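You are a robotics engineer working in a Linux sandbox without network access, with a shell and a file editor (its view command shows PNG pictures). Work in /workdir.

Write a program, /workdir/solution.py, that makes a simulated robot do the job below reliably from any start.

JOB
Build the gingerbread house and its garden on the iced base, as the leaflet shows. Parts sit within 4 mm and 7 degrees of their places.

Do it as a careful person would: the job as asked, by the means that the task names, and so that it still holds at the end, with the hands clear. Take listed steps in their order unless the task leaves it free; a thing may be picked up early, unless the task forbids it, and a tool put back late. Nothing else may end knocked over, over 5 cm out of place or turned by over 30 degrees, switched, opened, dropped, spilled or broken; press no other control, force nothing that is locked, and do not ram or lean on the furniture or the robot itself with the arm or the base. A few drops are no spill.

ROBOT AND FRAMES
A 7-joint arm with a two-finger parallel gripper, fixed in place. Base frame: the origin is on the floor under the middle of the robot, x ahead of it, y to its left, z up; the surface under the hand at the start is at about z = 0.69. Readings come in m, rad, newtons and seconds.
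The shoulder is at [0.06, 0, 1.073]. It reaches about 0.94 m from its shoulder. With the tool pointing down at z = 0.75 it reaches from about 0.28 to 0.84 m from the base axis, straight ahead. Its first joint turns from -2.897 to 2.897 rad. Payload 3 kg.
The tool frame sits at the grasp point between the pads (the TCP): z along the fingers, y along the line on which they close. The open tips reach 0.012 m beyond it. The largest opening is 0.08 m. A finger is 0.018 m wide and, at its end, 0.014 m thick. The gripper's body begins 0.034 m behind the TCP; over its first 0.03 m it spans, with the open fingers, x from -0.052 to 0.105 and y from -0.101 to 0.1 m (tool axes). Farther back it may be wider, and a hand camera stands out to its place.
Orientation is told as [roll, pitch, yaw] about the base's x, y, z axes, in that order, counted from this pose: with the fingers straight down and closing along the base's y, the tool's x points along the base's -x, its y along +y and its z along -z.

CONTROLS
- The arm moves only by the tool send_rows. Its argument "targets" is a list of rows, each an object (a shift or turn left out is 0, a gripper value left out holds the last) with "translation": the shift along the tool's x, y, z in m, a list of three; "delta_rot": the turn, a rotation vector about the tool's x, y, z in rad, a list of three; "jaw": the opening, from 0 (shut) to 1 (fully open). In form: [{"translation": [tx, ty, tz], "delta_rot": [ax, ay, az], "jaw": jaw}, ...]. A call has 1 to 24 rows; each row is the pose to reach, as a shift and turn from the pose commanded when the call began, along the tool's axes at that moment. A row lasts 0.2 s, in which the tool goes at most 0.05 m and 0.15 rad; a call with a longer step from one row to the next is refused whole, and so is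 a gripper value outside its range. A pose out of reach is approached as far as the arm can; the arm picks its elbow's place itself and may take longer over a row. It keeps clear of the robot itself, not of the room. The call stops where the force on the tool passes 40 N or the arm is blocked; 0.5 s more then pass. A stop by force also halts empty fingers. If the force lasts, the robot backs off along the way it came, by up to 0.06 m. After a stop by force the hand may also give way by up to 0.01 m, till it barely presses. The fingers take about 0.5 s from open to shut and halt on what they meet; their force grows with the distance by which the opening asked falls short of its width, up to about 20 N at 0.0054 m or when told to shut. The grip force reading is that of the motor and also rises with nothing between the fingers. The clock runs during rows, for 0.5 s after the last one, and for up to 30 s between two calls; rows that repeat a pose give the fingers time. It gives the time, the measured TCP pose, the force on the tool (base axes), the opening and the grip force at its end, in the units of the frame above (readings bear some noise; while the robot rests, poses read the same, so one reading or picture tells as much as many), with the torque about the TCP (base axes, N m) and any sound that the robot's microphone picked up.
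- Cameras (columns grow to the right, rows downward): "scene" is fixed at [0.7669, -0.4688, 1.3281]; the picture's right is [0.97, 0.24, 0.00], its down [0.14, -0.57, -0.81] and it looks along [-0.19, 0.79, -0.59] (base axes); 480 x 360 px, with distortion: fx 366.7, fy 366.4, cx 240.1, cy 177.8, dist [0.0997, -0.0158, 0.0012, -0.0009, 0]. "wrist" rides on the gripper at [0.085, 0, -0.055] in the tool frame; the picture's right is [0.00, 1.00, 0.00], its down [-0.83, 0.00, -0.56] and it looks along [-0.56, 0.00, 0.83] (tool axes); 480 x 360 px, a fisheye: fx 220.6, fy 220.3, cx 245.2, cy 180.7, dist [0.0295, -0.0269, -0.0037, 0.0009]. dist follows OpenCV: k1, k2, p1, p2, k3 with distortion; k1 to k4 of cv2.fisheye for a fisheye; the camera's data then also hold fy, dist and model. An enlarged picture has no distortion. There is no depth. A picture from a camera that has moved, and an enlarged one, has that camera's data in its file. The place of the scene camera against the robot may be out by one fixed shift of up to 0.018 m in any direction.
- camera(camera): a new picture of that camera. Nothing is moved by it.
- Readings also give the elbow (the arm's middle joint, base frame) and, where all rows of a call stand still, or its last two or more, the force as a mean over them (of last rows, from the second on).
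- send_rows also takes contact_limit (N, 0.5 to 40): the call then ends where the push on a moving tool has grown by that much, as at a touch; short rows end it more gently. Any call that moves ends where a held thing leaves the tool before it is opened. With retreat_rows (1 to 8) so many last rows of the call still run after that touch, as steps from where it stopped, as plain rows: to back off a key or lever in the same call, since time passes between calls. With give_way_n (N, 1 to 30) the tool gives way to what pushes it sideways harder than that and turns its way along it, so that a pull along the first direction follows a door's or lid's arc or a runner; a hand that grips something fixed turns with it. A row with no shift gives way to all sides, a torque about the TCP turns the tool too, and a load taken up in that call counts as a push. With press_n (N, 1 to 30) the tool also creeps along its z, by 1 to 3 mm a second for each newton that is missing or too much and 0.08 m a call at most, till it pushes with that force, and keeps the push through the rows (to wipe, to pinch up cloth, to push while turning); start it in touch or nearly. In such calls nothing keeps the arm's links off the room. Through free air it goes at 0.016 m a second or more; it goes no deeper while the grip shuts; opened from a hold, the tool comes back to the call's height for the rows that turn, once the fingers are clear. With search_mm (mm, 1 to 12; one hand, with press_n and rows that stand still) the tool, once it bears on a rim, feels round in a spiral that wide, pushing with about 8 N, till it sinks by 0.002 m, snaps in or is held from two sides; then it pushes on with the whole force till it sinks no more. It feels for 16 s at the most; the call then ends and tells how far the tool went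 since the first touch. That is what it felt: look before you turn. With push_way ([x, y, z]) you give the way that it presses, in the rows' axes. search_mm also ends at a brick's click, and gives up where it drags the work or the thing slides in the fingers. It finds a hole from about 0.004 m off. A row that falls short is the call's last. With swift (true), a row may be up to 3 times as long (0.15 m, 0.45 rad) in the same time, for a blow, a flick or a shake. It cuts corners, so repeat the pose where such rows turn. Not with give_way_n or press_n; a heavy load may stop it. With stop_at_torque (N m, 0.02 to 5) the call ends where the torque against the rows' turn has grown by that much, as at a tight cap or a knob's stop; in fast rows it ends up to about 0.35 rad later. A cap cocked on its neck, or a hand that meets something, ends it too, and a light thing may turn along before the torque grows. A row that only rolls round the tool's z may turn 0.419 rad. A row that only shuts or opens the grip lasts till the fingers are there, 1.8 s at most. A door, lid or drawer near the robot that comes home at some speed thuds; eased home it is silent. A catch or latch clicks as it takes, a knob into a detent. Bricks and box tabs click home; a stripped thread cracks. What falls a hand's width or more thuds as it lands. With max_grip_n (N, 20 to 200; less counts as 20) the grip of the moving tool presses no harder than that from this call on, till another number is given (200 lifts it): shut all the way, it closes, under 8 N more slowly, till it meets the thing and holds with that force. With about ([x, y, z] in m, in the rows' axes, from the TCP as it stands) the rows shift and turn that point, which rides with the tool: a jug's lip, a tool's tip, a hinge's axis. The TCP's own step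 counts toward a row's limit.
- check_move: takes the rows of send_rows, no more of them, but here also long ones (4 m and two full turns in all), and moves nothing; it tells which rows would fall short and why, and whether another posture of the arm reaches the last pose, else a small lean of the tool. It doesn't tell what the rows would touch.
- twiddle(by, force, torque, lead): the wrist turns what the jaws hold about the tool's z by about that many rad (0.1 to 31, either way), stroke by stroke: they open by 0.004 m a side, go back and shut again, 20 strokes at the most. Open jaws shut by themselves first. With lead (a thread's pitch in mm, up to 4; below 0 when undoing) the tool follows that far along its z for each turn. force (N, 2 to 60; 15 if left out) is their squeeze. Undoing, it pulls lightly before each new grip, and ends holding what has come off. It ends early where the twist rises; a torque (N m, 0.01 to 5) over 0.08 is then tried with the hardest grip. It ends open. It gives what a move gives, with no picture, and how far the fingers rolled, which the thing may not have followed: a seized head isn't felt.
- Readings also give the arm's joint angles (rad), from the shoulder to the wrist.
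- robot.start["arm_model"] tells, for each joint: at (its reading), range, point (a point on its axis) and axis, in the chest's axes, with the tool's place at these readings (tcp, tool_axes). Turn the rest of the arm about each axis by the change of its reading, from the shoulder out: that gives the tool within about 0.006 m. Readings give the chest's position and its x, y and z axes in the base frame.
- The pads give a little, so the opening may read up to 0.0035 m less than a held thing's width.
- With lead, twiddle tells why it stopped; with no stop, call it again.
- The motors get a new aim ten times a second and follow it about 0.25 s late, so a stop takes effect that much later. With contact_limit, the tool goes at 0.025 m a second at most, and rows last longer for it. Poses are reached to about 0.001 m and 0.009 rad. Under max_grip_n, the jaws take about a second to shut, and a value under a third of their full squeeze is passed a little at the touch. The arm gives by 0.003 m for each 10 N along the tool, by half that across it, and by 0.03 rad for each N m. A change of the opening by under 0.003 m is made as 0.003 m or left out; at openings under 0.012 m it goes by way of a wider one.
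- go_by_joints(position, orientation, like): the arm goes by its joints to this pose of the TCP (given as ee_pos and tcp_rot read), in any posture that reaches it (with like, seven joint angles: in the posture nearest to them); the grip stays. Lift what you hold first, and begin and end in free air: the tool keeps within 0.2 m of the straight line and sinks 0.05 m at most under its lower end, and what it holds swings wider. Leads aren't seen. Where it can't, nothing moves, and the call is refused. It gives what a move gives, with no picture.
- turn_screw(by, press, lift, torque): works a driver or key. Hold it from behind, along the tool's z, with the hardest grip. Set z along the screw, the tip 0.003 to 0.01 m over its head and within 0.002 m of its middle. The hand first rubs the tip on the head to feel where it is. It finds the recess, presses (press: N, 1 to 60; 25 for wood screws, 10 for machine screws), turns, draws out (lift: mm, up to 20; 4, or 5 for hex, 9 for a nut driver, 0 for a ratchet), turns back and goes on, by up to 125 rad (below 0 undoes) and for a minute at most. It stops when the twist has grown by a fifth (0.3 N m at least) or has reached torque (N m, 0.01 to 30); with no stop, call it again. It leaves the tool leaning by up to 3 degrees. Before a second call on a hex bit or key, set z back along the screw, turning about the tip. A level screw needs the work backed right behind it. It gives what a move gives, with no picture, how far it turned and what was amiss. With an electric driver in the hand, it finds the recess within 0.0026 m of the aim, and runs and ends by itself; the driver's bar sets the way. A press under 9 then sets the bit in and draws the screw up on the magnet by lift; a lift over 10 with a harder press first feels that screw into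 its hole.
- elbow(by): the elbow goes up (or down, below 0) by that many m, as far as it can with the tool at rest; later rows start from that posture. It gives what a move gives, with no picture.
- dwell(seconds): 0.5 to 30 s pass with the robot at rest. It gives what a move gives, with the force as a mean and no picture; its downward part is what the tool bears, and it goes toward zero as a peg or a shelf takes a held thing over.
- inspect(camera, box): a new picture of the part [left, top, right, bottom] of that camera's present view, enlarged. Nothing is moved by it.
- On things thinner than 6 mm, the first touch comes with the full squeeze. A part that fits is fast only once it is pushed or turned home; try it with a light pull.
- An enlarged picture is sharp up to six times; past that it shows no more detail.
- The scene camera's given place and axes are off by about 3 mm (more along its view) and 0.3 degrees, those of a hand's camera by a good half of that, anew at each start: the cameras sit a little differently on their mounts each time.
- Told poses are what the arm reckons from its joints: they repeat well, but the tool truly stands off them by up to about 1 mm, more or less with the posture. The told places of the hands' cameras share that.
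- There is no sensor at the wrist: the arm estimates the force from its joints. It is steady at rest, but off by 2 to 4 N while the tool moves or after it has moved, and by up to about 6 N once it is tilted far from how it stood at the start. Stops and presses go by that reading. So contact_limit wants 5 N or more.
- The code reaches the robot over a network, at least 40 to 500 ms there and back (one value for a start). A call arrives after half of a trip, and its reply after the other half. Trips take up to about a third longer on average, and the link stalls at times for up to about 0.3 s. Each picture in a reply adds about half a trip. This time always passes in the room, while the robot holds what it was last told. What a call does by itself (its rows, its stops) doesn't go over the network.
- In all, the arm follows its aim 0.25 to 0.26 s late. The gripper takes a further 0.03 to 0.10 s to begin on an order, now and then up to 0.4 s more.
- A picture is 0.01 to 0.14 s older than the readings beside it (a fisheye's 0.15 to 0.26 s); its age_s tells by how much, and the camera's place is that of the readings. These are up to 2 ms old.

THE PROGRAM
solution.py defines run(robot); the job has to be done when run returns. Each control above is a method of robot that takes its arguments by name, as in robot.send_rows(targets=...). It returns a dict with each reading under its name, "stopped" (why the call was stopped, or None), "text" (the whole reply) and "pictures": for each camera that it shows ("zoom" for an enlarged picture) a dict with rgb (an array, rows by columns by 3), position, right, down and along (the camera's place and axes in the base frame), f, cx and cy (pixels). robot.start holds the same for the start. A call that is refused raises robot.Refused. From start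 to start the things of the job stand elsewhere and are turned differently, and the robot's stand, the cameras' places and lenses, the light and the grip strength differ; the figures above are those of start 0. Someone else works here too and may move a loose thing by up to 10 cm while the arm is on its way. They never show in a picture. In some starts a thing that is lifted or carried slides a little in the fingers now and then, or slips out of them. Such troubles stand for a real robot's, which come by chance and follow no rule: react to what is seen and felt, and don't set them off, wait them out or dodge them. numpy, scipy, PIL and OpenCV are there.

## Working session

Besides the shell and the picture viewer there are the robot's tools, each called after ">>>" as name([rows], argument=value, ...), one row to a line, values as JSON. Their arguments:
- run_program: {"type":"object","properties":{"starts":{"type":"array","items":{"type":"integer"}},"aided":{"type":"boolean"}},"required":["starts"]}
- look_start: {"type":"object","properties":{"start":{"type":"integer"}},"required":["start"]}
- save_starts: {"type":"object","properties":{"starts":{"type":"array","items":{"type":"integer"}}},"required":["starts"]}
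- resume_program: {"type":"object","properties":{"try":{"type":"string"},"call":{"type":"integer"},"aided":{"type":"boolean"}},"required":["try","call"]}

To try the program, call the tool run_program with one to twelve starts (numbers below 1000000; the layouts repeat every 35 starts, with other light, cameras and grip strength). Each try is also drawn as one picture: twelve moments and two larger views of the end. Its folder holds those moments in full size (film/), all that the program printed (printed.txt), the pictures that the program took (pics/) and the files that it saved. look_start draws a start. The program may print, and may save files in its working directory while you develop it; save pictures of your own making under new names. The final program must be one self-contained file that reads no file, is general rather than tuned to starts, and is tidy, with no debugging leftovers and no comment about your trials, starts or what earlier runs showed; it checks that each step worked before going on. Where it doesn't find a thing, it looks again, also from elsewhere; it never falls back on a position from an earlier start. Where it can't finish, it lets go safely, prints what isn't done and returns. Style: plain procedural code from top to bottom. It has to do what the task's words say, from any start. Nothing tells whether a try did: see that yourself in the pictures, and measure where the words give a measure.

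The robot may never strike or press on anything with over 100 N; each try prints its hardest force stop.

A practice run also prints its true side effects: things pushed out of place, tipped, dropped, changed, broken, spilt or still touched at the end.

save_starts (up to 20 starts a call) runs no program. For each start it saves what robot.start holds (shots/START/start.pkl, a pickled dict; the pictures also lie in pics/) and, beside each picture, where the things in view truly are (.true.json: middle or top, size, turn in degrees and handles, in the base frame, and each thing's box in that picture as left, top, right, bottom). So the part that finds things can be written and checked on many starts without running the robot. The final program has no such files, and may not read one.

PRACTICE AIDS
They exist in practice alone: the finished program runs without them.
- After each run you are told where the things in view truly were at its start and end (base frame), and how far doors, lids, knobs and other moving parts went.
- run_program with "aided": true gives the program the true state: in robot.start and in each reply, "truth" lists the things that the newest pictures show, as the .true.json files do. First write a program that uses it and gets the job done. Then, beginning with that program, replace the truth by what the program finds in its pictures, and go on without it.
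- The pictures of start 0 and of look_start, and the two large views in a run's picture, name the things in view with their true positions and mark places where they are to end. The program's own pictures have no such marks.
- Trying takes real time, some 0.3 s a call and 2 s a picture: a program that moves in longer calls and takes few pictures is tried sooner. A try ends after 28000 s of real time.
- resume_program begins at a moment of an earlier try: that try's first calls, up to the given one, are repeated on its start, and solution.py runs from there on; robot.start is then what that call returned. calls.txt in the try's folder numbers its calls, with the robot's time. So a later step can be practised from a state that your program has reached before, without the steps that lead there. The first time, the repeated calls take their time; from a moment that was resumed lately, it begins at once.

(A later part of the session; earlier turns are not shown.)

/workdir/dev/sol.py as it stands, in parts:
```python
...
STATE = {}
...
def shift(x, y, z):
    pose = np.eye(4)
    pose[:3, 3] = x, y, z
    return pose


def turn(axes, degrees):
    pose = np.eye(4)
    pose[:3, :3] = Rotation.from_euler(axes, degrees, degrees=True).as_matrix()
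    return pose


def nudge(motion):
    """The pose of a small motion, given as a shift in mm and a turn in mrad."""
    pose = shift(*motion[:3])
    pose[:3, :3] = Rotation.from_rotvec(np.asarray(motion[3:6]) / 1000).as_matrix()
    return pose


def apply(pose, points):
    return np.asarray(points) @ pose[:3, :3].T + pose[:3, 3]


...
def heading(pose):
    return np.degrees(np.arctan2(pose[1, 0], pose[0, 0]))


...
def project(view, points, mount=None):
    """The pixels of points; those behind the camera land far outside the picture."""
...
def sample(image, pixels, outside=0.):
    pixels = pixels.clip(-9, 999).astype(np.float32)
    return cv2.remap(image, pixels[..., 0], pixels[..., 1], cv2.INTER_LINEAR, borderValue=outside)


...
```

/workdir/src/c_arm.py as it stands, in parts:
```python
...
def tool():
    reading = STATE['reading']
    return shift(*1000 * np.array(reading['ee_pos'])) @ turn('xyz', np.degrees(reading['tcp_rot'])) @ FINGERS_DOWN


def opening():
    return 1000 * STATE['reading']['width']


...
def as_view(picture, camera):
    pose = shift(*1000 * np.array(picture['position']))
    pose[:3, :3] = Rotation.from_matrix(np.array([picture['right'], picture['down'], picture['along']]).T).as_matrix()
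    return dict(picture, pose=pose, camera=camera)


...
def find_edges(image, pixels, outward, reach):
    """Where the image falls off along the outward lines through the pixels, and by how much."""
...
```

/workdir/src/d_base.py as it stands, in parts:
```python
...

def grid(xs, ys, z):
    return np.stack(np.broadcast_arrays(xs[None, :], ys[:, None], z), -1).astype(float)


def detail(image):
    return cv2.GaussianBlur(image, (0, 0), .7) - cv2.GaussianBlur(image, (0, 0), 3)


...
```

View /workdir/pics/m_sv.png

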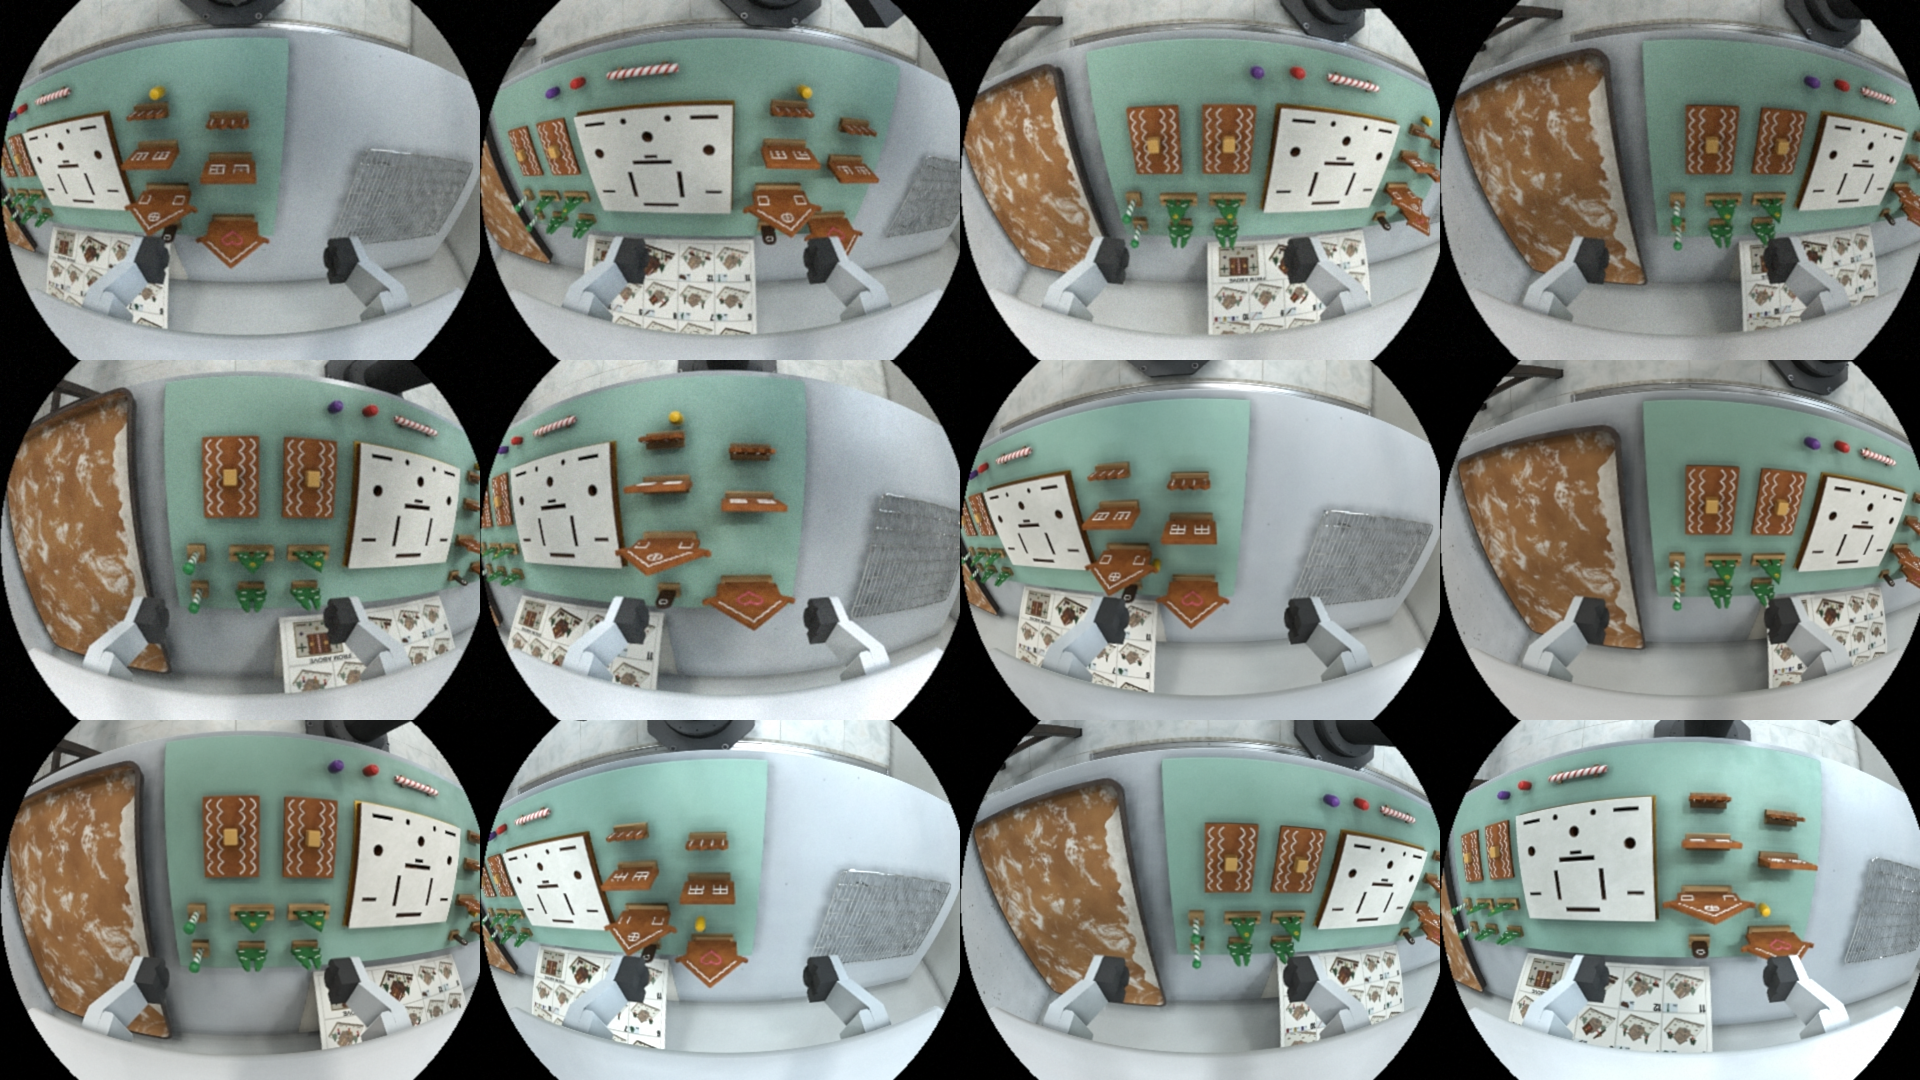

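```bash
cd /workdir; cat > src/b_model.py <<'E'


# ---------------------------------------------------------------- the kit and the hand

ICING_HEIGHT = 720.
MAT = -18.
PLATE_X, PLATE_Y = (-130, 130), (-135, 65)
SLOTS = [(0, 45, 68.1, 8.2), (0, -45, 68.1, 8.2), (-44, 0, 8.2, 54.1), (44, 0, 8.2, 54.1), (0, -55.5, 22.2, 6.2),
         (-100, 15, 28.2, 6.2), (100, 15, 28.2, 6.2), (-90, -118, 40.2, 6.2), (90, -118, 40.2, 6.2)]
HOLES = [(-36, -118, 10.4), (36, -118, 10.4), (-95, -65, 18.7), (0, -90, 18.7), (95, -65, 18.7)]


def grid(xs, ys, z):
    return np.stack(np.broadcast_arrays(np.asarray(xs)[None, :], np.asarray(ys)[:, None], z), -1).astype(float)


def shape(half, thickness=None, plane=np.eye(4)):
    """A flat piece of some thickness, or else a round one, from the right half of its outline in the x-z plane.

    It has faces, points along its edges, points all over it, and points within and just around its outline.
    """
    outline = np.array(half + [(-x, z) for x, z in half[::-1] if x], np.float32)
    reach = np.abs(outline).max() + 9
    flat = grid(np.arange(-reach, reach, 3), np.arange(-reach, reach, 3), 0).reshape(-1, 3)[:, [0, 2, 1]]
    depth = np.array([cv2.pointPolygonTest(outline, (x, z), True) for x, _, z in flat])
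    if thickness:
        loops = [np.insert(outline, 1, y, axis=1) for y in (-thickness / 2, thickness / 2)]
        sides = [flat[depth > 0] + [0, y, 0] for y in (-thickness / 2, thickness / 2)]
    else:
        around = np.arange(24) * np.pi / 12
        loops, sides = [np.c_[r * np.cos(around), r * np.sin(around), z + 0 * around] for r, z in half], []
    faces = [loops[0], loops[-1]] + [np.array([one[i - 1], one[i], other[i], other[i - 1]])
                                     for one, other in zip(loops, loops[1:]) for i in range(len(one))]
    edges = np.vstack([np.linspace(face[i - 1], face[i], int(norm(face[i] - face[i - 1]) / 1.5) + 2)
                       for face in faces for i in range(len(face))])
    edges, skin = [points[np.unique((points / cell).round(), axis=0, return_index=True)[1]]
                   for points, cell in ((edges, .7), (np.vstack([edges, *sides]), 2))]
    return {'faces': [apply(plane, face) for face in faces], 'edges': apply(plane, edges), 'skin': apply(plane, skin),
            'within': apply(plane, flat[depth > 1]), 'around': apply(plane, flat[(-8 < depth) & (depth < -2.5)]),
            'round': not thickness}


def with_knob(panel, knob):
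    return dict(panel, faces=panel['faces'] + knob['faces'], skin=np.vstack([panel['skin'], knob['skin']]))


GUMDROP = [(8, 0), (8, 25), (5.5, 29)]
SHAPES = {
    'gable': shape([(33.7, 0), (33.7, 13), (48, 13), (48, 50), (62.5, 56.5), (67.5, 61.5), (64, 65.3), (58, 61),
                    (0, 119)], 8),
    'wall': shape([(26.7, 0), (26.7, 13), (40, 13), (40, 68)], 8),
    'door': shape([(10.9, 0), (10.9, 13), (14, 13), (14, 44), (12.1, 51), (7, 56.1), (0, 58)], 6),
    'fence': shape([(19.8, 0), (19.8, 13), (30, 13), (30, 35.5), (22.5, 43), (15, 35.5), (7.5, 43), (0, 35.5)], 6),
    'tree foot': shape([(13.9, 0), (13.9, 13), (26, 13), (26, 17), (18.3, 34.5), (21.5, 35.3), (13.3, 53), (15.4, 54),
                        (9, 67), (3.6, 67), (3.6, 39)], 6),
    'tree top': shape([(3.6, 26), (3.6, 2), (5.4, 0), (25.8, 0), (25.8, 4), (18.3, 21.5), (21.4, 22.3), (13.2, 39.5),
                       (15.4, 41), (0, 74)], 6),
    'roof panel': with_knob(shape([(40, -59), (40, 59)], 8, shift(0, 0, 4) @ turn('x', 90)),
                            shape([(8, 8), (8, 24)], 22)),
    'ridge stick': shape([(6, -55), (6, 55)], None, shift(0, 0, 9) @ turn('zy', [90, 90])),
    'post': shape([(4.75, 0), (4.75, 54), (7.5, 57), (7.5, 67), (5, 70)]),
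    'red gumdrop': shape(GUMDROP),
    'yellow gumdrop': shape(GUMDROP),
    'purple gumdrop': shape(GUMDROP),
}


def hand_boxes(gap):
    """The hand as boxes (x, y, z from; x, y, z to) in the tool's frame; the first four are the fingers."""
    fingers = [(-9, gap / 2, -20, 9, gap / 2 + 15, 12), (-10.5, gap / 2 + 3, -34, 10.5, gap / 2 + 26, -12)]
    fingers += [(x0, -y1, z0, x1, -y0, z1) for x0, y0, z0, x1, y1, z1 in fingers]
    return np.array(fingers + [(-18.5, -101, -50, 18.5, 101, -34), (-23, -101, -75, 23, 101, -50),
                               (-30, -101, -112, 30, 101, -75), (-52, -17, -83, -20, 17, -46),
                               (76, -14, -84, 111, 14, -50), (20, -10, -98, 90, 10, -70),
                               (-50, -50, -260, 50, 50, -112)], float)


def box_corners(box):
    return np.array([(x, y, z) for x in box[0::3] for y in box[1::3] for z in box[2::3]])
E
python3 - <<'E'
s=open('/workdir/src/d_base.py').read()
a=s.index('def grid('); b=s.index('def detail')
open('/workdir/src/d_base.py','w').write(s[:a]+s[b:])
E
cat src/*.py > dev/sol.py
cat > dev/kit.py <<'E'
from sol import *
import pickle,json
KIT=[('gable',0,0),('gable',120,-75),('door',130,15),('wall',0,-135),('wall',120,-160),('fence',0,-205),('fence',120,-225),('tree foot',535,10),('tree foot',625,10),('tree top',535,-55),('tree top',625,-55),('post',710,10),('post',710,-55),('roof panel',540,-170),('roof panel',655,-170),('red gumdrop',445,-285),('purple gumdrop',495,-285),('ridge stick',335,-285)]
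def true_house(s):
    s%=35
    g=[t for c in('scene','wrist') for t in json.load(open(f'/workdir/shots/{s}/pics/000_{c}.true.json'))['things'] if t['name']=='heart gable'][0]
    return shift(g['centre'][0]*1e3,g['centre'][1]*1e3,720)@turn('z',g['yaw'])@shift(335,-95.5,0)
def kit_pose(H,x,y): return H@shift(x-335,y+95.5,MAT)
def load_survey(s):
    d=pickle.load(open(f'/workdir/runs/011_start{s}/survey.pkl','rb'));STATE.update(d['state'])
    H=STATE['house'];STATE['house']=shift(*H[:2,3],719.8)@turn('z',round(heading(H)/45)*45)
    if s in(8,9): STATE['mount']['wrist']=np.array({8:[-0.2,-0.1,0.1,1.3,-0.5,0],9:[-0.6,-1.1,0,0.6,2.7,0.8]}[s])
    return d
E
cat > dev/t4.py <<'E'
from kit import *
import time
np.set_printoptions(suppress=True,linewidth=150)
print({k:(len(v['faces']),len(v['edges']),len(v['skin']),len(v['within']),len(v['around'])) for k,v in SHAPES.items()})
R={}
for s in (0,1,4,8,9,5):
    d=load_survey(s);H=STATE['house'];w=STATE['white']['wrist'];print(s,w)
    items=[(k,apply(kit_pose(H,x,y),SHAPES[k]['within'][SHAPES[k]['within'][:,2]>(14 if k not in('roof panel','ridge stick') else 0)] if k!='post' else [[0,0,62],[0,0,64],[0,0,60]])) for k,x,y in KIT]
    items+=[('mat',apply(H,grid([-200,100,150,250],[-160,-220],MAT).reshape(-1,3))),('knob',apply(kit_pose(H,540,-170),[[0,0,24],[2,2,24]])),('holder',apply(kit_pose(H,0,-205),[[0,-9,8],[10,-9,8]])),('table',apply(H,grid([-450,-480],[-160,-100],MAT).reshape(-1,3)))]
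    for k,p in items:
        for v in d['views']:
            uv=project(v,p);ok=(uv[:,1]<235)&(abs(uv[:,0]-245)<170)&(uv[:,1]>5)
            if ok.all():
                c=np.median(sample(v['rgb'],uv[None])[0],axis=0);f=np.log((c+8)/(w+8))
                R.setdefault(k,{}).setdefault(s,[]).append([f[0]-f[1],f[2]-f[1],f.max()])
for k in R:
    a=np.vstack(list(R[k].values()));m=np.array([np.median(x,0) for x in R[k].values()])
    print(k,np.median(a,0).round(2),'sd',a.std(0).round(2),'starts',m.min(0).round(2),m.max(0).round(2))
E
cd dev; time python3 t4.py
```

```text
{'gable': (19, 671, 2441, 958, 250), 'wall': (10, 440, 1340, 510, 165), 'door': (15, 274, 487, 135, 107), 'fence': (17, 370, 707, 210, 138), 'tree foot': (24, 480, 760, 203, 151), 'tree top': (21, 454, 683, 183, 142), 'roof panel': (12, 552, 2588, 988, 257), 'ridge stick': (26, 1848, 1140, 108, 145), 'post': (98, 1272, 672, 56, 109), 'red gumdrop': (50, 576, 384, 32, 57), 'yellow gumdrop': (50, 576, 384, 32, 57), 'purple gumdrop': (50, 576, 384, 32, 57)}
0 [220. 208. 188.]
1 [170. 167. 159.]
4 [212.  220.  216.5]
8 [189.  192.  185.5]
9 [213.5 210.5 199. ]
5 [197. 198. 190.]
gable [ 0.44 -0.47 -0.43] sd [0.01 0.04 0.08] starts [ 0.44 -0.5  -0.59] [ 0.46 -0.42 -0.39]
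wall [ 0.43 -0.45 -0.41] sd [0.02 0.03 0.09] starts [ 0.43 -0.47 -0.52] [ 0.44 -0.42 -0.34]
fence [ 0.4  -0.39 -0.64] sd [0.03 0.04 0.13] starts [ 0.39 -0.41 -0.81] [ 0.42 -0.36 -0.58]
tree top [-0.58 -0.49 -0.72] sd [0.03 0.01 0.07] starts [-0.61 -0.5  -0.85] [-0.52 -0.48 -0.67]
post [-0.64 -0.39 -0.42] sd [0.05 0.03 0.09] starts [-0.68 -0.4  -0.59] [-0.61 -0.37 -0.34]
roof panel [ 0.4  -0.34 -0.51] sd [0.02 0.04 0.1 ] starts [ 0.37 -0.38 -0.64] [ 0.41 -0.28 -0.45]
red gumdrop [ 0.99 -0.03 -0.21] sd [0.03 0.02 0.1 ] starts [ 0.97 -0.04 -0.35] [ 1.01 -0.02 -0.16]
purple gumdrop [-0.12  0.05 -0.43] sd [0.15 0.2  0.17] starts [-0.17  0.01 -0.57] [-0.08  0.1  -0.28]
ridge stick [ 0.15  0.   -0.07] sd [0.02 0.01 0.09] starts [ 0.14  0.   -0.09] [0.17 0.01 0.02]
mat [-0.21 -0.06 -0.27] sd [0.01 0.01 0.08] starts [-0.22 -0.07 -0.42] [-0.18 -0.05 -0.17]
knob [ 0.23 -0.5  -0.11] sd [0.01 0.01 0.08] starts [ 0.22 -0.5  -0.22] [ 0.24 -0.49 -0.09]
holder [ 0.21 -0.3  -0.56] sd [0.02 0.06 0.12] starts [ 0.19 -0.34 -0.68] [ 0.22 -0.27 -0.44]
table [-0.05  0.07 -0.04] sd [0.   0.   0.09] starts [-0.05  0.06 -0.18] [-0.04  0.07  0.09]
door [ 0.09 -0.05 -1.18] sd [0.04 0.03 0.08] starts [ 0.08 -0.11 -1.21] [ 0.16 -0.04 -1.02]
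real	0m1.493s
user	0m1.303s
sys	0m0.135s
```

```bash
cd /workdir; python3 - <<'E'
s=open('src/b_model.py').read()
s=s.replace('''

def hand_boxes''','''
# Ranges of log(red / green), log(blue / green) and log(brightness), all against the icing.
COLOURS = {
    'gingerbread': ((.31, .85), (-1.3, -.19), (-2, .4)),
    'chocolate': ((0, .32), (-.26, .1), (-2.4, -.75)),
    'green': ((-2, -.39), (-1.2, -.22), (-2, .4)),
    'red': ((.6, 3), (-.22, .25), (-2, .5)),
    'yellow': ((-.05, .4), (-3, -.8), (-1.2, .6)),
    'purple': ((.08, 1), (.3, 2), (-2, .4)),
    'white': ((-.11, .7), (-.16, .16), (-.7, .6)),
    'pale green': ((-.5, 0), (-.4, -.13), (-.7, .6)),
}
COLOURS_OF = {
    'gable': ['gingerbread'], 'wall': ['gingerbread'], 'fence': ['gingerbread'], 'roof panel': ['gingerbread'],
    'door': ['chocolate'], 'tree foot': ['green'], 'tree top': ['green'], 'post': ['green', 'pale green', 'white'],
    'ridge stick': ['red', 'white'], 'red gumdrop': ['red'], 'yellow gumdrop': ['yellow'], 'purple gumdrop': ['purple'],
}


def hand_boxes''')
open('src/b_model.py','w').write(s)
E
cat > src/e_find.py <<'E'


# ---------------------------------------------------------------- finding the parts

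def likeness(view, kind, distance):
    """How much each pixel has a part's colours, from 0 to 1, with its thin lines of icing filled in."""
    logs = np.log((cv2.GaussianBlur(view['rgb'], (0, 0), .6) + 8.) / (STATE['white'][view['camera']] + 8.))
    features = logs[..., 0] - logs[..., 1], logs[..., 2] - logs[..., 1], logs.max(2)
    image = np.max([np.min([np.minimum(feature - low, high - feature) for feature, (low, high)
                            in zip(features, COLOURS[colour])], 0) for colour in COLOURS_OF[kind]], 0)
    size = 2 * int(2 * view['f'] / distance) + 3
    return cv2.morphologyEx((image / .14 + .5).clip(0, 1).astype(np.float32), cv2.MORPH_CLOSE,
                            cv2.getStructuringElement(cv2.MORPH_ELLIPSE, (size, size)))


def silhouette(view, faces):
    mask = np.zeros(view['rgb'].shape[:2], np.uint8)
    ends = np.cumsum([len(face) for face in faces])[:-1]
    for pixels in np.split(project(view, np.vstack(faces)).clip(-3000, 3000), ends):
        cv2.fillPoly(mask, [(pixels * 16).astype(np.int32)], 1, shift=4)
    return mask


def open_view(view):
    """The pixels of a picture that neither the hand nor the rim of the lens covers."""
    mask = (cv2.blur(view['rgb'].max(2), (7, 7)) > 22).astype(np.uint8)
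    for box in hand_boxes(view['gap'])[:5 if view['camera'] == 'wrist' else None]:
        corners = box_corners(box)
        lines = np.linspace(corners[:, None], corners[None], 7).reshape(-1, 3)
        pixels = project(view, apply(view['tool'], lines)).clip(-3000, 3000)
        cv2.fillConvexPoly(mask, cv2.convexHull(pixels.astype(np.int32)), 0)
    return cv2.erode(mask, np.ones((7, 7)))


def colour_volume(views, kind, cells):
    """For cells in the house frame, how much the pictures agree that they have a part's colours."""
    total, weights = 0, 1e-3
    for view in views:
        if 'pixels' not in view:
            points = apply(STATE['house'], cells).reshape(-1, cells.shape[2], 3)
            view['pixels'] = project(view, points).astype(np.float32)
            nearness = (250 / norm(points - view['pose'][:3, 3], axis=-1)).astype(np.float32) ** 3
            view['weight'] = nearness * sample(open_view(view).astype(np.float32), view['pixels'])
        total = total + view['weight'] * sample(likeness(view, kind, 250), view['pixels'])
        weights = weights + view['weight']
    return (total / np.maximum(weights, .3)).reshape(cells.shape[:3]) ** 2


def candidates(volume, cells, kind, rest):
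    """The places where a part that rests in some way fits the colour volume best, as (score, pose)."""
    templates, floor = [], cells[0, 0, 0]
    for name in ('within', 'around'):
        points = apply(rest, SHAPES[kind][name]) - [0, 0, floor[2]]
        if np.ptp(points[:, 2]) > 20:
            points = points[(abs((points[:, 2] + 3) % 6 - 3) <= 1.5) & (points[:, 2] > 8)]
        templates.append(points[::len(points) // 150 + 1])
    core = templates[0][norm(templates[0][:, :2], axis=1) < 9]
    column = volume[np.unique((core[:, 2] / 6).round().astype(int))].mean(0)
    seeds = np.argwhere(cv2.dilate(column, np.ones((5, 5))) > .3)
    scores = []
    for yaw in range(0, 180, 5):
        means = []
        for points in templates:
            x, y, z = (apply(turn('z', yaw), points) / [3, 3, 6]).round().astype(int).T
            means.append(volume.take(np.ravel_multi_index((z.clip(0), seeds[:, :1] + y, seeds[:, 1:] + x), volume.shape,
                                                          mode='clip')).mean(1))
        scores.append(means[0] - means[1])
    best, yaws, found = np.max(scores, 0), 5 * np.argmax(scores, 0), []
    while len(found) < 6 and best.max(initial=0) > .2:
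        i = best.argmax()
        found.append((best[i], STATE['house'] @ shift(*cells[0][tuple(seeds[i])][:2], 0) @ turn('z', yaws[i]) @ rest))
        best[norm(seeds - seeds[i], axis=1) < 7] = 0
    return found


def fit_part(views, kind, pose, slack, reaches=(6, 4, 2.5, 1.5)):
    """Fits a part's pose to its outline in the pictures, searching as far as the reaches, in mm.

    The slack tells how far it may shift (mm) and turn (mrad) in its own frame. Also gives the share of the visible
    outline that agrees.
    """
    model, slack, values = SHAPES[kind], np.array(slack, float), np.zeros(6)
    distances = [norm(apply(pose, model['within'].mean(0)) - view['pose'][:3, 3]) for view in views]
    images = [likeness(view, kind, distance) for view, distance in zip(views, distances)]
    masks = [open_view(view) for view in views]

    def misses(values):
        trial = pose @ nudge(values * slack)
        return np.concatenate([((project(view, apply(trial, points)) - edges) * outward).sum(1)
                               for view, (points, edges, outward) in zip(views, found)] + [2 * values])

    for reach in reaches:
        found, visible, trial = [], 1, pose @ nudge(values * slack)
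        for view, distance, image, mask in zip(views, distances, images, masks):
            body = cv2.GaussianBlur(silhouette(view, [apply(trial, f) for f in model['faces']]).astype(np.float32),
                                    (0, 0), 1.5)
            pixels = project(view, apply(trial, model['edges']))
            slope = np.stack([sample(cv2.Sobel(body, -1, 1 - i, i), pixels[None])[0] for i in (0, 1)], 1)
            on_rim = (sample(body, pixels[None])[0] < .75) & (norm(slope, axis=1) > 1)
            on_rim &= (sample(mask, pixels[None])[0] > 0) & ~hidden_in_holder(kind, trial)
            outward = -slope[on_rim] / norm(slope[on_rim], axis=1, keepdims=True)
            edges, height = find_edges(image, pixels[on_rim], outward, max(2, reach * view['f'] / distance))
            good = height > .55
            found.append((model['edges'][on_rim][good], edges[good], outward[good]))
            visible += on_rim.sum()
        scale = np.mean([view['f'] / distance for view, distance in zip(views, distances)])
        values = least_squares(misses, values, loss='soft_l1', f_scale=max(.5, reach * scale / 8)).x
    return pose @ nudge(values * slack), (np.abs(misses(values)[:-6]) < max(1.5, .8 * scale)).sum() / visible


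def hidden_in_holder(kind, pose):
    heights = apply(inv(STATE['house']) @ pose, SHAPES[kind]['edges'])[:, 2] - MAT
    return (heights < 14) & (heights.max() > 35)
E
python3 - <<'E'
s=open('/workdir/src/c_arm.py').read()
s=s.replace("return dict(picture, pose=pose, camera=camera)","return dict(picture, pose=pose, camera=camera, tool=tool(), gap=opening())")
open('/workdir/src/c_arm.py','w').write(s)
s=open('/workdir/dev/kit.py').read()
s=s.replace("    return d","""    for v in d['views']: v['tool']=v['pose']@inv(STATE['wrist camera']);v['gap']=80
    return d""")
open('/workdir/dev/kit.py','w').write(s)
E
cat src/*.py > dev/sol.py
cat > dev/t5.py <<'E'
from kit import *
import time,sys
np.set_printoptions(suppress=True,linewidth=150)
for s in map(int,sys.argv[1:]):
    d=load_survey(s);H=STATE['house'];V=d['views']
    cells=np.stack([grid(np.arange(-480,480,3.),np.arange(-270,190,3.),MAT+z) for z in range(3,130,6)])
    t0=time.time();vol={}
    for k in SHAPES:
        key=tuple(COLOURS_OF[k])
        if key not in vol: vol[key]=colour_volume(V,k,cells)
        C=candidates(vol[key],cells,k,shift(0,0,MAT))
        o=[]
        for sc,p in C[:4]:
            p2,sh=fit_part(V,k,p,(5,5,0,0,0,100),(5,3,2))
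            e=shift(335,-95.5,0)@inv(H)@p2
            o.append(f'{sc:.2f}/{sh:.2f}({e[0,3]:.1f},{e[1,3]:.1f},{(heading(e)+90)%180-90:.0f})')
        print(s,k,*o)
    print(time.time()-t0)
E
cd dev; python3 t5.py 8 5
```

```text
8 gable 0.87/0.79(2.0,-2.5,-3) 0.70/0.74(121.1,-77.3,-1) 0.57/0.79(0.2,-0.9,-3) 0.48/0.40(0.6,12.6,-19)
8 wall 0.69/0.45(-9.5,15.7,24) 0.66/0.91(120.7,-161.5,-1) 0.66/0.56(6.6,-3.6,4) 0.63/0.89(1.1,-137.1,-2)
8 door 0.57/0.86(131.3,14.7,-11) 0.46/0.50(819.1,-314.5,-21) 0.29/0.21(792.1,-294.2,5) 0.26/0.05(794.5,-262.0,50)
8 fence 0.67/0.66(3.0,-207.2,-1) 0.62/0.69(121.9,-226.8,0) 0.52/0.34(-44.4,34.7,44) 0.49/0.29(647.5,-138.0,-1)
8 tree foot 0.78/0.82(535.1,7.9,7) 0.77/0.87(625.1,8.5,8) 0.54/0.53(622.0,-57.0,16) 0.51/0.54(530.5,-57.0,12)
8 tree top 0.72/0.74(626.8,10.8,0) 0.71/0.68(535.7,10.5,1) 0.67/0.74(625.2,-55.3,4) 0.65/0.79(535.3,-55.4,3)
8 roof panel 0.62/0.65(540.6,-170.2,-0) 0.61/0.63(656.0,-170.4,0) 0.44/0.30(-11.9,42.1,87) 0.42/0.22(655.4,-197.6,-1)
8 ridge stick 0.95/0.93(336.0,-289.0,-0) 0.74/0.77(326.6,-289.1,-0) 0.73/0.81(343.4,-289.1,-0) 0.57/0.60(302.8,-289.2,1)
8 post 0.63/0.35(104.3,-330.3,81) 0.61/0.56(711.7,-55.6,-16) 0.58/0.31(342.0,-330.1,-74) 0.57/0.26(266.2,-330.1,80)
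8 red gumdrop 0.93/1.00(445.6,-285.9,-68)
8 yellow gumdrop 0.85/0.90(103.5,-254.6,-60)
8 purple gumdrop 0.90/0.99(505.7,-280.9,-62)
31.376790761947632
5 gable 0.89/0.80(1.9,-1.2,-3) 0.72/0.79(120.0,-75.9,-1) 0.58/0.77(-1.9,1.1,-3) 0.50/0.41(0.3,14.8,-19)
5 wall 0.71/0.46(-9.3,15.5,21) 0.67/0.90(119.5,-161.0,0) 0.65/0.54(5.8,-1.8,4) 0.63/0.88(0.4,-136.0,-2)
5 door 0.61/0.86(131.0,15.1,-11) 0.51/0.41(812.7,-284.8,53) 0.38/0.34(800.9,-280.1,33) 0.27/0.14(774.1,-248.8,29)
5 fence 0.71/0.76(120.3,-226.0,-1) 0.62/0.63(1.7,-206.0,-1) 0.53/0.38(-45.9,35.3,44) 0.53/0.27(647.4,-221.4,-1)
5 tree foot 0.84/0.88(625.7,8.6,7) 0.83/0.84(535.5,8.6,6) 0.57/0.58(622.3,-56.8,15) 0.54/0.59(540.5,-52.5,9)
5 tree top 0.73/0.70(535.9,11.2,0) 0.72/0.84(535.4,-55.2,4) 0.71/0.73(627.2,11.3,-0) 0.70/0.81(625.7,-55.2,3)
5 roof panel 0.65/0.69(540.9,-170.4,0) 0.64/0.67(656.6,-170.8,0) 0.45/0.29(-11.3,43.2,86) 0.44/0.29(540.7,-148.8,1)
5 ridge stick 0.94/0.91(335.5,-288.9,-0) 0.74/0.81(327.1,-288.9,-1) 0.71/0.79(343.4,-288.8,0) 0.57/0.62(302.9,-288.9,1)
5 post 0.65/0.58(712.0,-56.3,-45) 0.49/0.26(275.8,-329.7,-79) 0.49/0.31(474.4,-330.1,-71) 0.48/0.26(385.1,-329.7,-74)
5 red gumdrop 0.93/0.99(445.5,-286.1,-89)
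5 yellow gumdrop
5 purple gumdrop 0.88/1.00(505.8,-281.0,-69)
23.761923789978027
```

```bash
cd /workdir; python3 - <<'E'
s=open('src/b_model.py').read()
a=s.index("    'white': (("); b=s.index('def hand_boxes')
s=s[:a]+'''    'pink': ((.45, 3), (-.3, .6), (-2, .6)),
    'white': ((-.13, .7), (-.16, .16), (-.7, .6)),
    'pale green': ((-.5, 0), (-.4, -.13), (-.7, .6)),
}
COLOUR_OF = {'gable': 'gingerbread', 'wall': 'gingerbread', 'fence': 'gingerbread', 'roof panel': 'gingerbread',
             'door': 'chocolate', 'tree foot': 'green', 'tree top': 'green', 'post': 'green', 'ridge stick': 'red',
             'red gumdrop': 'red', 'yellow gumdrop': 'yellow', 'purple gumdrop': 'purple'}
STRIPED = ('post', 'ridge stick')

# The leaflet's steps: each part, its kind and its place in the house frame.
STEPS = [
    ('heart gable', 'gable', shift(0, 45, -13)),
    ('window gable', 'gable', shift(0, -45, -13)),
    ('left wall', 'wall', shift(-44, 0, -13) @ turn('z', 90)),
    ('right wall', 'wall', shift(44, 0, -13) @ turn('z', 90)),
    ('door', 'door', shift(0, -55.5, -13)),
    ('left tree foot', 'tree foot', shift(-100, 15, -13)),
    ('right tree foot', 'tree foot', shift(100, 15, -13)),
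    ('left tree top', 'tree top', shift(-100, 15, 0) @ turn('z', 90)),
    ('right tree top', 'tree top', shift(100, 15, 0) @ turn('z', 90)),
    ('left roof panel', 'roof panel', shift(0, 0, 106) @ turn('y', -45) @ shift(-42, 0, 0)),
    ('right roof panel', 'roof panel', shift(0, 0, 106) @ turn('y', 45) @ shift(42, 0, 0)),
    ('ridge stick', 'ridge stick', shift(0, 0, 102.7) @ turn('z', 90)),
    ('red gumdrop', 'red gumdrop', shift(-95, -65, -13)),
    ('yellow gumdrop', 'yellow gumdrop', shift(0, -90, -13)),
    ('purple gumdrop', 'purple gumdrop', shift(95, -65, -13)),
    ('left post', 'post', shift(-36, -118, -13)),
    ('right post', 'post', shift(36, -118, -13)),
    ('left fence', 'fence', shift(-90, -118, -13)),
    ('right fence', 'fence', shift(90, -118, -13)),
]


'''+s[b:]
open('src/b_model.py','w').write(s)
s=open('src/e_find.py').read()
a=s.index('def likeness'); b=s.index('def silhouette')
s=s[:a]+'''def has_colour(view, colour):
    """How much each pixel has a colour, from 0 to 1."""
    if colour not in view:
        logs = np.log((cv2.GaussianBlur(view['rgb'], (0, 0), .6) + 8.) / (STATE['white'][view['camera']] + 8.))
        features = logs[..., 0] - logs[..., 1], logs[..., 2] - logs[..., 1], logs.max(2)
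        depth = np.min([np.minimum(f - low, high - f) for f, (low, high) in zip(features, COLOURS[colour])], 0)
        view[colour] = (depth / .14 + .5).clip(0, 1).astype(np.float32)
    return view[colour]


def likeness(view, kind, distance):
    """How much each pixel looks like a part, with its stripes and thin lines of icing filled in."""
    def disc(radius):
        return cv2.getStructuringElement(cv2.MORPH_ELLIPSE, (2 * int(radius * view['f'] / distance) + 3,) * 2)

    image = has_colour(view, COLOUR_OF[kind])
    if kind in STRIPED:
        pale = np.maximum(has_colour(view, 'white'), has_colour(view, 'pale green') * (kind == 'post'))
        image = np.maximum(image, np.minimum(pale, cv2.dilate(image, disc(4))))
    return cv2.morphologyEx(image, cv2.MORPH_CLOSE, disc(1.6))


'''+s[b:]
a=s.index('def open_view'); b=s.index('def candidates')
s=s[:a]+'''def open_view(view):
    """The pixels of a picture that neither the hand nor the rim of the lens covers."""
    if 'open' not in view:
        mask = (cv2.blur(view['rgb'].max(2), (7, 7)) > 15).astype(np.uint8)
        for box in hand_boxes(view['gap'])[:5 if view['camera'] == 'wrist' else None]:
            corners = box_corners(box)
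            lines = np.linspace(corners[:, None], corners[None], 7).reshape(-1, 3)
            pixels = project(view, apply(view['tool'], lines)).clip(-3000, 3000)
            cv2.fillConvexPoly(mask, cv2.convexHull(pixels.astype(np.int32)), 0)
        view['open'] = cv2.erode(mask, np.ones((7, 7)))
    return view['open']


def covered_by(view, part):
    return cv2.dilate(silhouette(view, [apply(part['pose'], face) for face in SHAPES[part['kind']]['faces']]),
                      np.ones((3, 3)))


def colour_volume(views, kind, cells):
    """For cells in the house frame, how much the pictures agree that they look like a part not yet known."""
    total, weights = 0, 0
    for view in views:
        if 'pixels' not in view:
            points = apply(STATE['house'], cells).reshape(-1, cells.shape[2], 3)
            view['pixels'] = project(view, points).astype(np.float32)
            view['nearness'] = (250 / norm(points - view['pose'][:3, 3], axis=-1)).astype(np.float32) ** 3
        free = view['unexplained'].astype(np.float32)
        total = total + view['nearness'] * sample(free * likeness(view, kind, 250), view['pixels'])
        weights = weights + view['nearness'] * sample(free, view['pixels'])
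    return (total / np.maximum(weights, .4)).reshape(cells.shape[:3]) ** 2


'''+s[b:]
s=s.replace("while len(found) < 6 and","while len(found) < 4 and").replace("axis=1) < 7] = 0","axis=1) < 9] = 0")
s=s.replace("            on_rim &= (sample(mask, pixels[None])[0] > 0) & ~hidden_in_holder(kind, trial)\n","            on_rim &= sample(mask, pixels[None])[0] > 0\n")
s=s[:s.index('def hidden_in_holder')]+'''def search(views, wanted):
    """Looks for parts of the wanted kinds, the large ones first, and adds them to the known parts."""
    cells = np.stack([grid(np.arange(-480, 480, 3.), np.arange(-270, 190, 3.), MAT + z) for z in range(3, 125, 6)])
    for view in views:
        view.pop('pixels', None)
        view['unexplained'] = open_view(view).copy()
        for part in STATE['parts']:
            view['unexplained'] &= 1 - covered_by(view, part)
    for kind in [kind for kind in SHAPES if kind in wanted]:
        rated = []
        for score, pose in candidates(colour_volume(views, kind, cells), cells, kind, shift(0, 0, MAT)):
            nearest = sorted(views, key=lambda view: norm(view['pose'][:3, 3] - pose[:3, 3]))[:4]
            pose, share = fit_part(nearest, kind, pose, (3, 3, 0, 0, 0, 15), (4, 2))
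            rated.append((score * share, pose, nearest))
        print(kind, [round(r[0], 2) for r in rated])
        missing = wanted.count(kind)
        for rating, pose, nearest in sorted(rated, key=lambda entry: -entry[0]):
            if missing and rating > .15 and all(norm(pose[:3, 3] - p['pose'][:3, 3]) > 16 for p in STATE['parts']):
                missing -= 1
                middle = apply(pose, grid(np.arange(-20, 21.), np.arange(40, 90.), 0)[..., [0, 2, 1]])
                pink = max(sample(has_colour(view, 'pink'), project(view, middle)).mean() for view in nearest)
                STATE['parts'].append({'kind': kind, 'pose': pose, 'placed': False, 'pink': pink})
                for view in views:
                    view['unexplained'] &= 1 - covered_by(view, STATE['parts'][-1])
'''
open('src/e_find.py','w').write(s)
E
cat src/*.py > dev/sol.py
cat > dev/t5.py <<'E'
from kit import *
import time,sys,io,contextlib
np.set_printoptions(suppress=True,linewidth=150,legacy='1.25')
for s in map(int,sys.argv[1:]):
    d=load_survey(s);H=STATE['house'];V=d['views'];STATE['parts']=[]
    t0=time.time();b=io.StringIO()
    with contextlib.redirect_stdout(b): search(V,[k for _,k,_ in STEPS])
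    print(s,round(time.time()-t0,1),b.getvalue().replace('\n',' ').replace(', ',' '))
    o=[]
    for p in STATE['parts']:
        e=shift(335,-95.5,0)@inv(H)@p['pose']
        c=[(x,y) for k,x,y in KIT if k==p['kind']] or [(0,0)];x,y=min(c,key=lambda c:np.hypot(c[0]-e[0,3],c[1]-e[1,3]))
        o.append(f"{p['kind'][:3]}({e[0,3]-x:.1f},{e[1,3]-y:.1f},{0 if SHAPES[p['kind']]['round'] else (heading(e)+90)%180-90:.0f})"+(f"pink{p['pink']:.3f}" if p['kind']=='gable' else ''))
    print('   ',len(o),*o)
    pickle.dump(STATE['parts'],open(f'parts{s}.pkl','wb'))
E
cd dev; python3 t5.py 8 5 0 1 4 9
```

```text
8 9.0 gable [0.82 0.6 0.13 0.12] wall [0.64 0.54 0.14 0.08] door [0.38 0.23 0.01 0.01] fence [0.6 0.57 0.16 0.21] tree foot [0.52 0.58 0.19 0.21] tree top [0.4 0.37] roof panel [0.52 0.48 0.14 0.15] ridge stick [0.04 0.03] post [0.19 0.08 0.16] red gumdrop [0.91] yellow gumdrop [0.8] purple gumdrop [0.87] 
    18 gab(0.3,-0.5,-1)pink0.388 gab(1.2,-1.3,0)pink0.006 wal(0.5,0.1,0) wal(0.2,-0.4,-2) doo(1.1,-1.2,-15) fen(1.0,-1.6,0) fen(1.6,-1.5,0) tre(0.6,-0.8,0) tre(0.7,-0.7,-0) tre(0.0,1.4,11) tre(1.2,1.2,-11) roo(0.5,-0.7,0) roo(0.7,-0.7,0) pos(2.1,0.5,0) pos(3.1,0.7,0) red(0.3,-0.6,0) yel(103.4,-254.3,0) pur(10.5,4.1,0)
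5 7.7 gable [0.85 0.66 0.14 0.13] wall [0.63 0.56 0.13 0.13] door [0.37 0.28 0.07 0.01] fence [0.69 0.56 0.24 0.14] tree foot [0.59 0.6 0.23 0.25] tree top [0.41 0.44] roof panel [0.56 0.54 0.16 0.14] ridge stick [0.04 0.03] post [0.2 0.06 0.15] red gumdrop [0.9] yellow gumdrop [0.4] purple gumdrop [0.87] 
    17 gab(-0.1,1.1,-1)pink0.377 gab(-0.3,-0.1,-0)pink0.004 wal(-0.2,1.0,1) wal(-0.2,0.4,-2) doo(0.5,0.1,-5) fen(-0.3,-0.6,-0) fen(0.7,-0.4,0) tre(1.4,0.1,-4) tre(1.2,-0.1,1) tre(1.0,0.9,6) tre(0.9,0.6,-0) roo(0.9,-0.9,-0) roo(1.4,-1.1,-0) pos(2.3,0.0,0) red(0.2,-1.0,0) yel(69.9,-46.0,0) pur(11.1,4.3,0)
0 8.9 gable [0.88 0.74 0.15 0.14] wall [0.7 0.54 0.12 0.11] door [0.36 0.29 0.06 0.11] fence [0.63 0.64 0.15 0.17] tree foot [0.63 0.57 0.23 0.22] tree top [0.46 0.46] roof panel [0.66 0.63 0.2 0.19] ridge stick [0.04 0.04] post [0.21 0.18] red gumdrop [0.92] yellow gumdrop [0.17] purple gumdrop [0.9] 
    18 gab(0.1,-0.5,-1)pink0.352 gab(1.2,-1.0,0)pink0.007 wal(0.5,0.2,0) wal(0.3,-0.6,-2) doo(0.1,-1.2,5) fen(1.4,-0.9,-0) fen(1.1,-1.4,0) tre(1.0,-0.6,-3) tre(0.7,-1.4,0) tre(1.3,1.1,-10) tre(1.1,0.7,1) roo(1.0,-0.8,0) roo(1.3,-1.0,0) pos(1.3,-1.9,0) pos(2.0,0.4,0) red(0.8,-0.4,0) yel(105.2,-33.8,0) pur(10.6,4.6,0)
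1 8.2 gable [0.69 0.54 0.14 0.1] wall [0.54 0.56 0.11 0.07] door [0.38 0.16 0.08 0.02] fence [0.56 0.48 0.19 0.16] tree foot [0.42 0.41 0.15 0.19] tree top [0.23 0.26] roof panel [0.37 0.35 0.09 0.09] ridge stick [0.04 0.04] post [0.2 0.15] red gumdrop [0.89] yellow gumdrop [0.05] purple gumdrop [0.87] 
    16 gab(0.1,0.6,-2)pink0.398 gab(1.4,-0.7,-0)pink0.008 wal(0.3,0.7,0) wal(-0.3,0.7,-3) doo(1.7,-1.0,-20) fen(1.3,-0.7,-1) fen(0.6,-0.4,-0) tre(-0.1,-1.4,18) tre(1.4,0.8,-7) tre(1.4,-0.2,-11) tre(0.8,-1.3,-0) roo(0.3,-0.7,-0) roo(0.7,-1.1,-0) pos(1.9,-0.8,0) red(-0.1,-0.4,0) pur(10.2,4.0,0)
4 8.6 gable [0.84 0.65 0.14 0.13] wall [0.62 0.52 0.11 0.11] door [0.42 0.12 0.15 0.07] fence [0.58 0.59 0.13 0.11] tree foot [0.63 0.56 0.24 0.2] tree top [0.5 0.45] roof panel [0.54 0.5 0.16 0.15] ridge stick [0.03 0.04] post [0.22 0.15] red gumdrop [0.92] yellow gumdrop [0.97] purple gumdrop [0.88] 
    17 gab(-0.0,-0.2,-1)pink0.370 gab(0.8,-1.0,0)pink0.002 wal(0.3,0.4,1) wal(0.0,-0.1,-3) doo(1.0,-1.1,-18) fen(1.7,-1.1,-0) fen(1.1,-1.3,0) tre(0.2,0.2,-0) tre(-0.3,1.7,10) tre(-0.3,1.9,10) tre(1.0,1.4,-12) roo(0.6,-0.6,0) roo(0.8,-0.7,0) pos(1.7,0.2,0) red(0.2,-0.5,0) yel(20.8,-50.5,0) pur(10.4,4.7,0)
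9 10.8 gable [0.92 0.73 0.14 0.14] wall [0.68 0.58 0.14 0.13] door [0.43 0.21 0.17 0.03] fence [0.72 0.66 0.25 0.19] tree foot [0.59 0.67 0.25 0.24] tree top [0.49 0.45] roof panel [0.67 0.65 0.2 0.19] ridge stick [0.03] post [0.21 0.14] red gumdrop [0.89] yellow gumdrop [0.76] purple gumdrop [0.88] 
    17 gab(-0.0,1.2,-1)pink0.365 gab(0.5,-0.2,-0)pink0.004 wal(0.2,0.7,0) wal(-0.3,0.7,-2) doo(1.0,1.0,-5) fen(0.1,-0.8,-0) fen(0.7,-1.0,-0) tre(0.4,0.2,2) tre(0.2,0.5,0) tre(0.6,2.0,-9) tre(0.4,1.9,9) roo(0.4,-0.5,0) roo(0.5,-0.7,0) pos(1.8,0.4,0) red(-0.2,-0.5,0) yel(60.3,-270.1,0) pur(9.4,4.1,0)
```

```bash
cd /workdir/dev; cat > t6.py <<'E'
from kit import *
from PIL import Image
d=load_survey(1);H=STATE['house'];V=d['views'];rows=[]
for k,x,y,vi in [('ridge stick',335,-285,(3,9)),('post',710,-20,(6,7)),('door',130,15,(9,10)),('tree top',580,-20,(5,7))]:
    r=[]
    for i in vi:
        v=V[i];c=project(v,apply(kit_pose(H,x,y),[[0,0,20]]))[0].round().astype(int)
        L=np.repeat((likeness(v,k,250)*255).astype(np.uint8)[...,None],3,2)
        for im in (v['rgb'],L):
            im=np.pad(im,((60,60),(60,60),(0,0)))
            r.append(cv2.resize(im[c[1]+20:c[1]+100,c[0]:c[0]+120],None,fx=3.5,fy=3.5,interpolation=cv2.INTER_NEAREST))
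    rows.append(np.hstack(r))
Image.fromarray(np.vstack(rows)).save('../pics/t.png')
E
python3 t6.py
```

```text
(no output)
```

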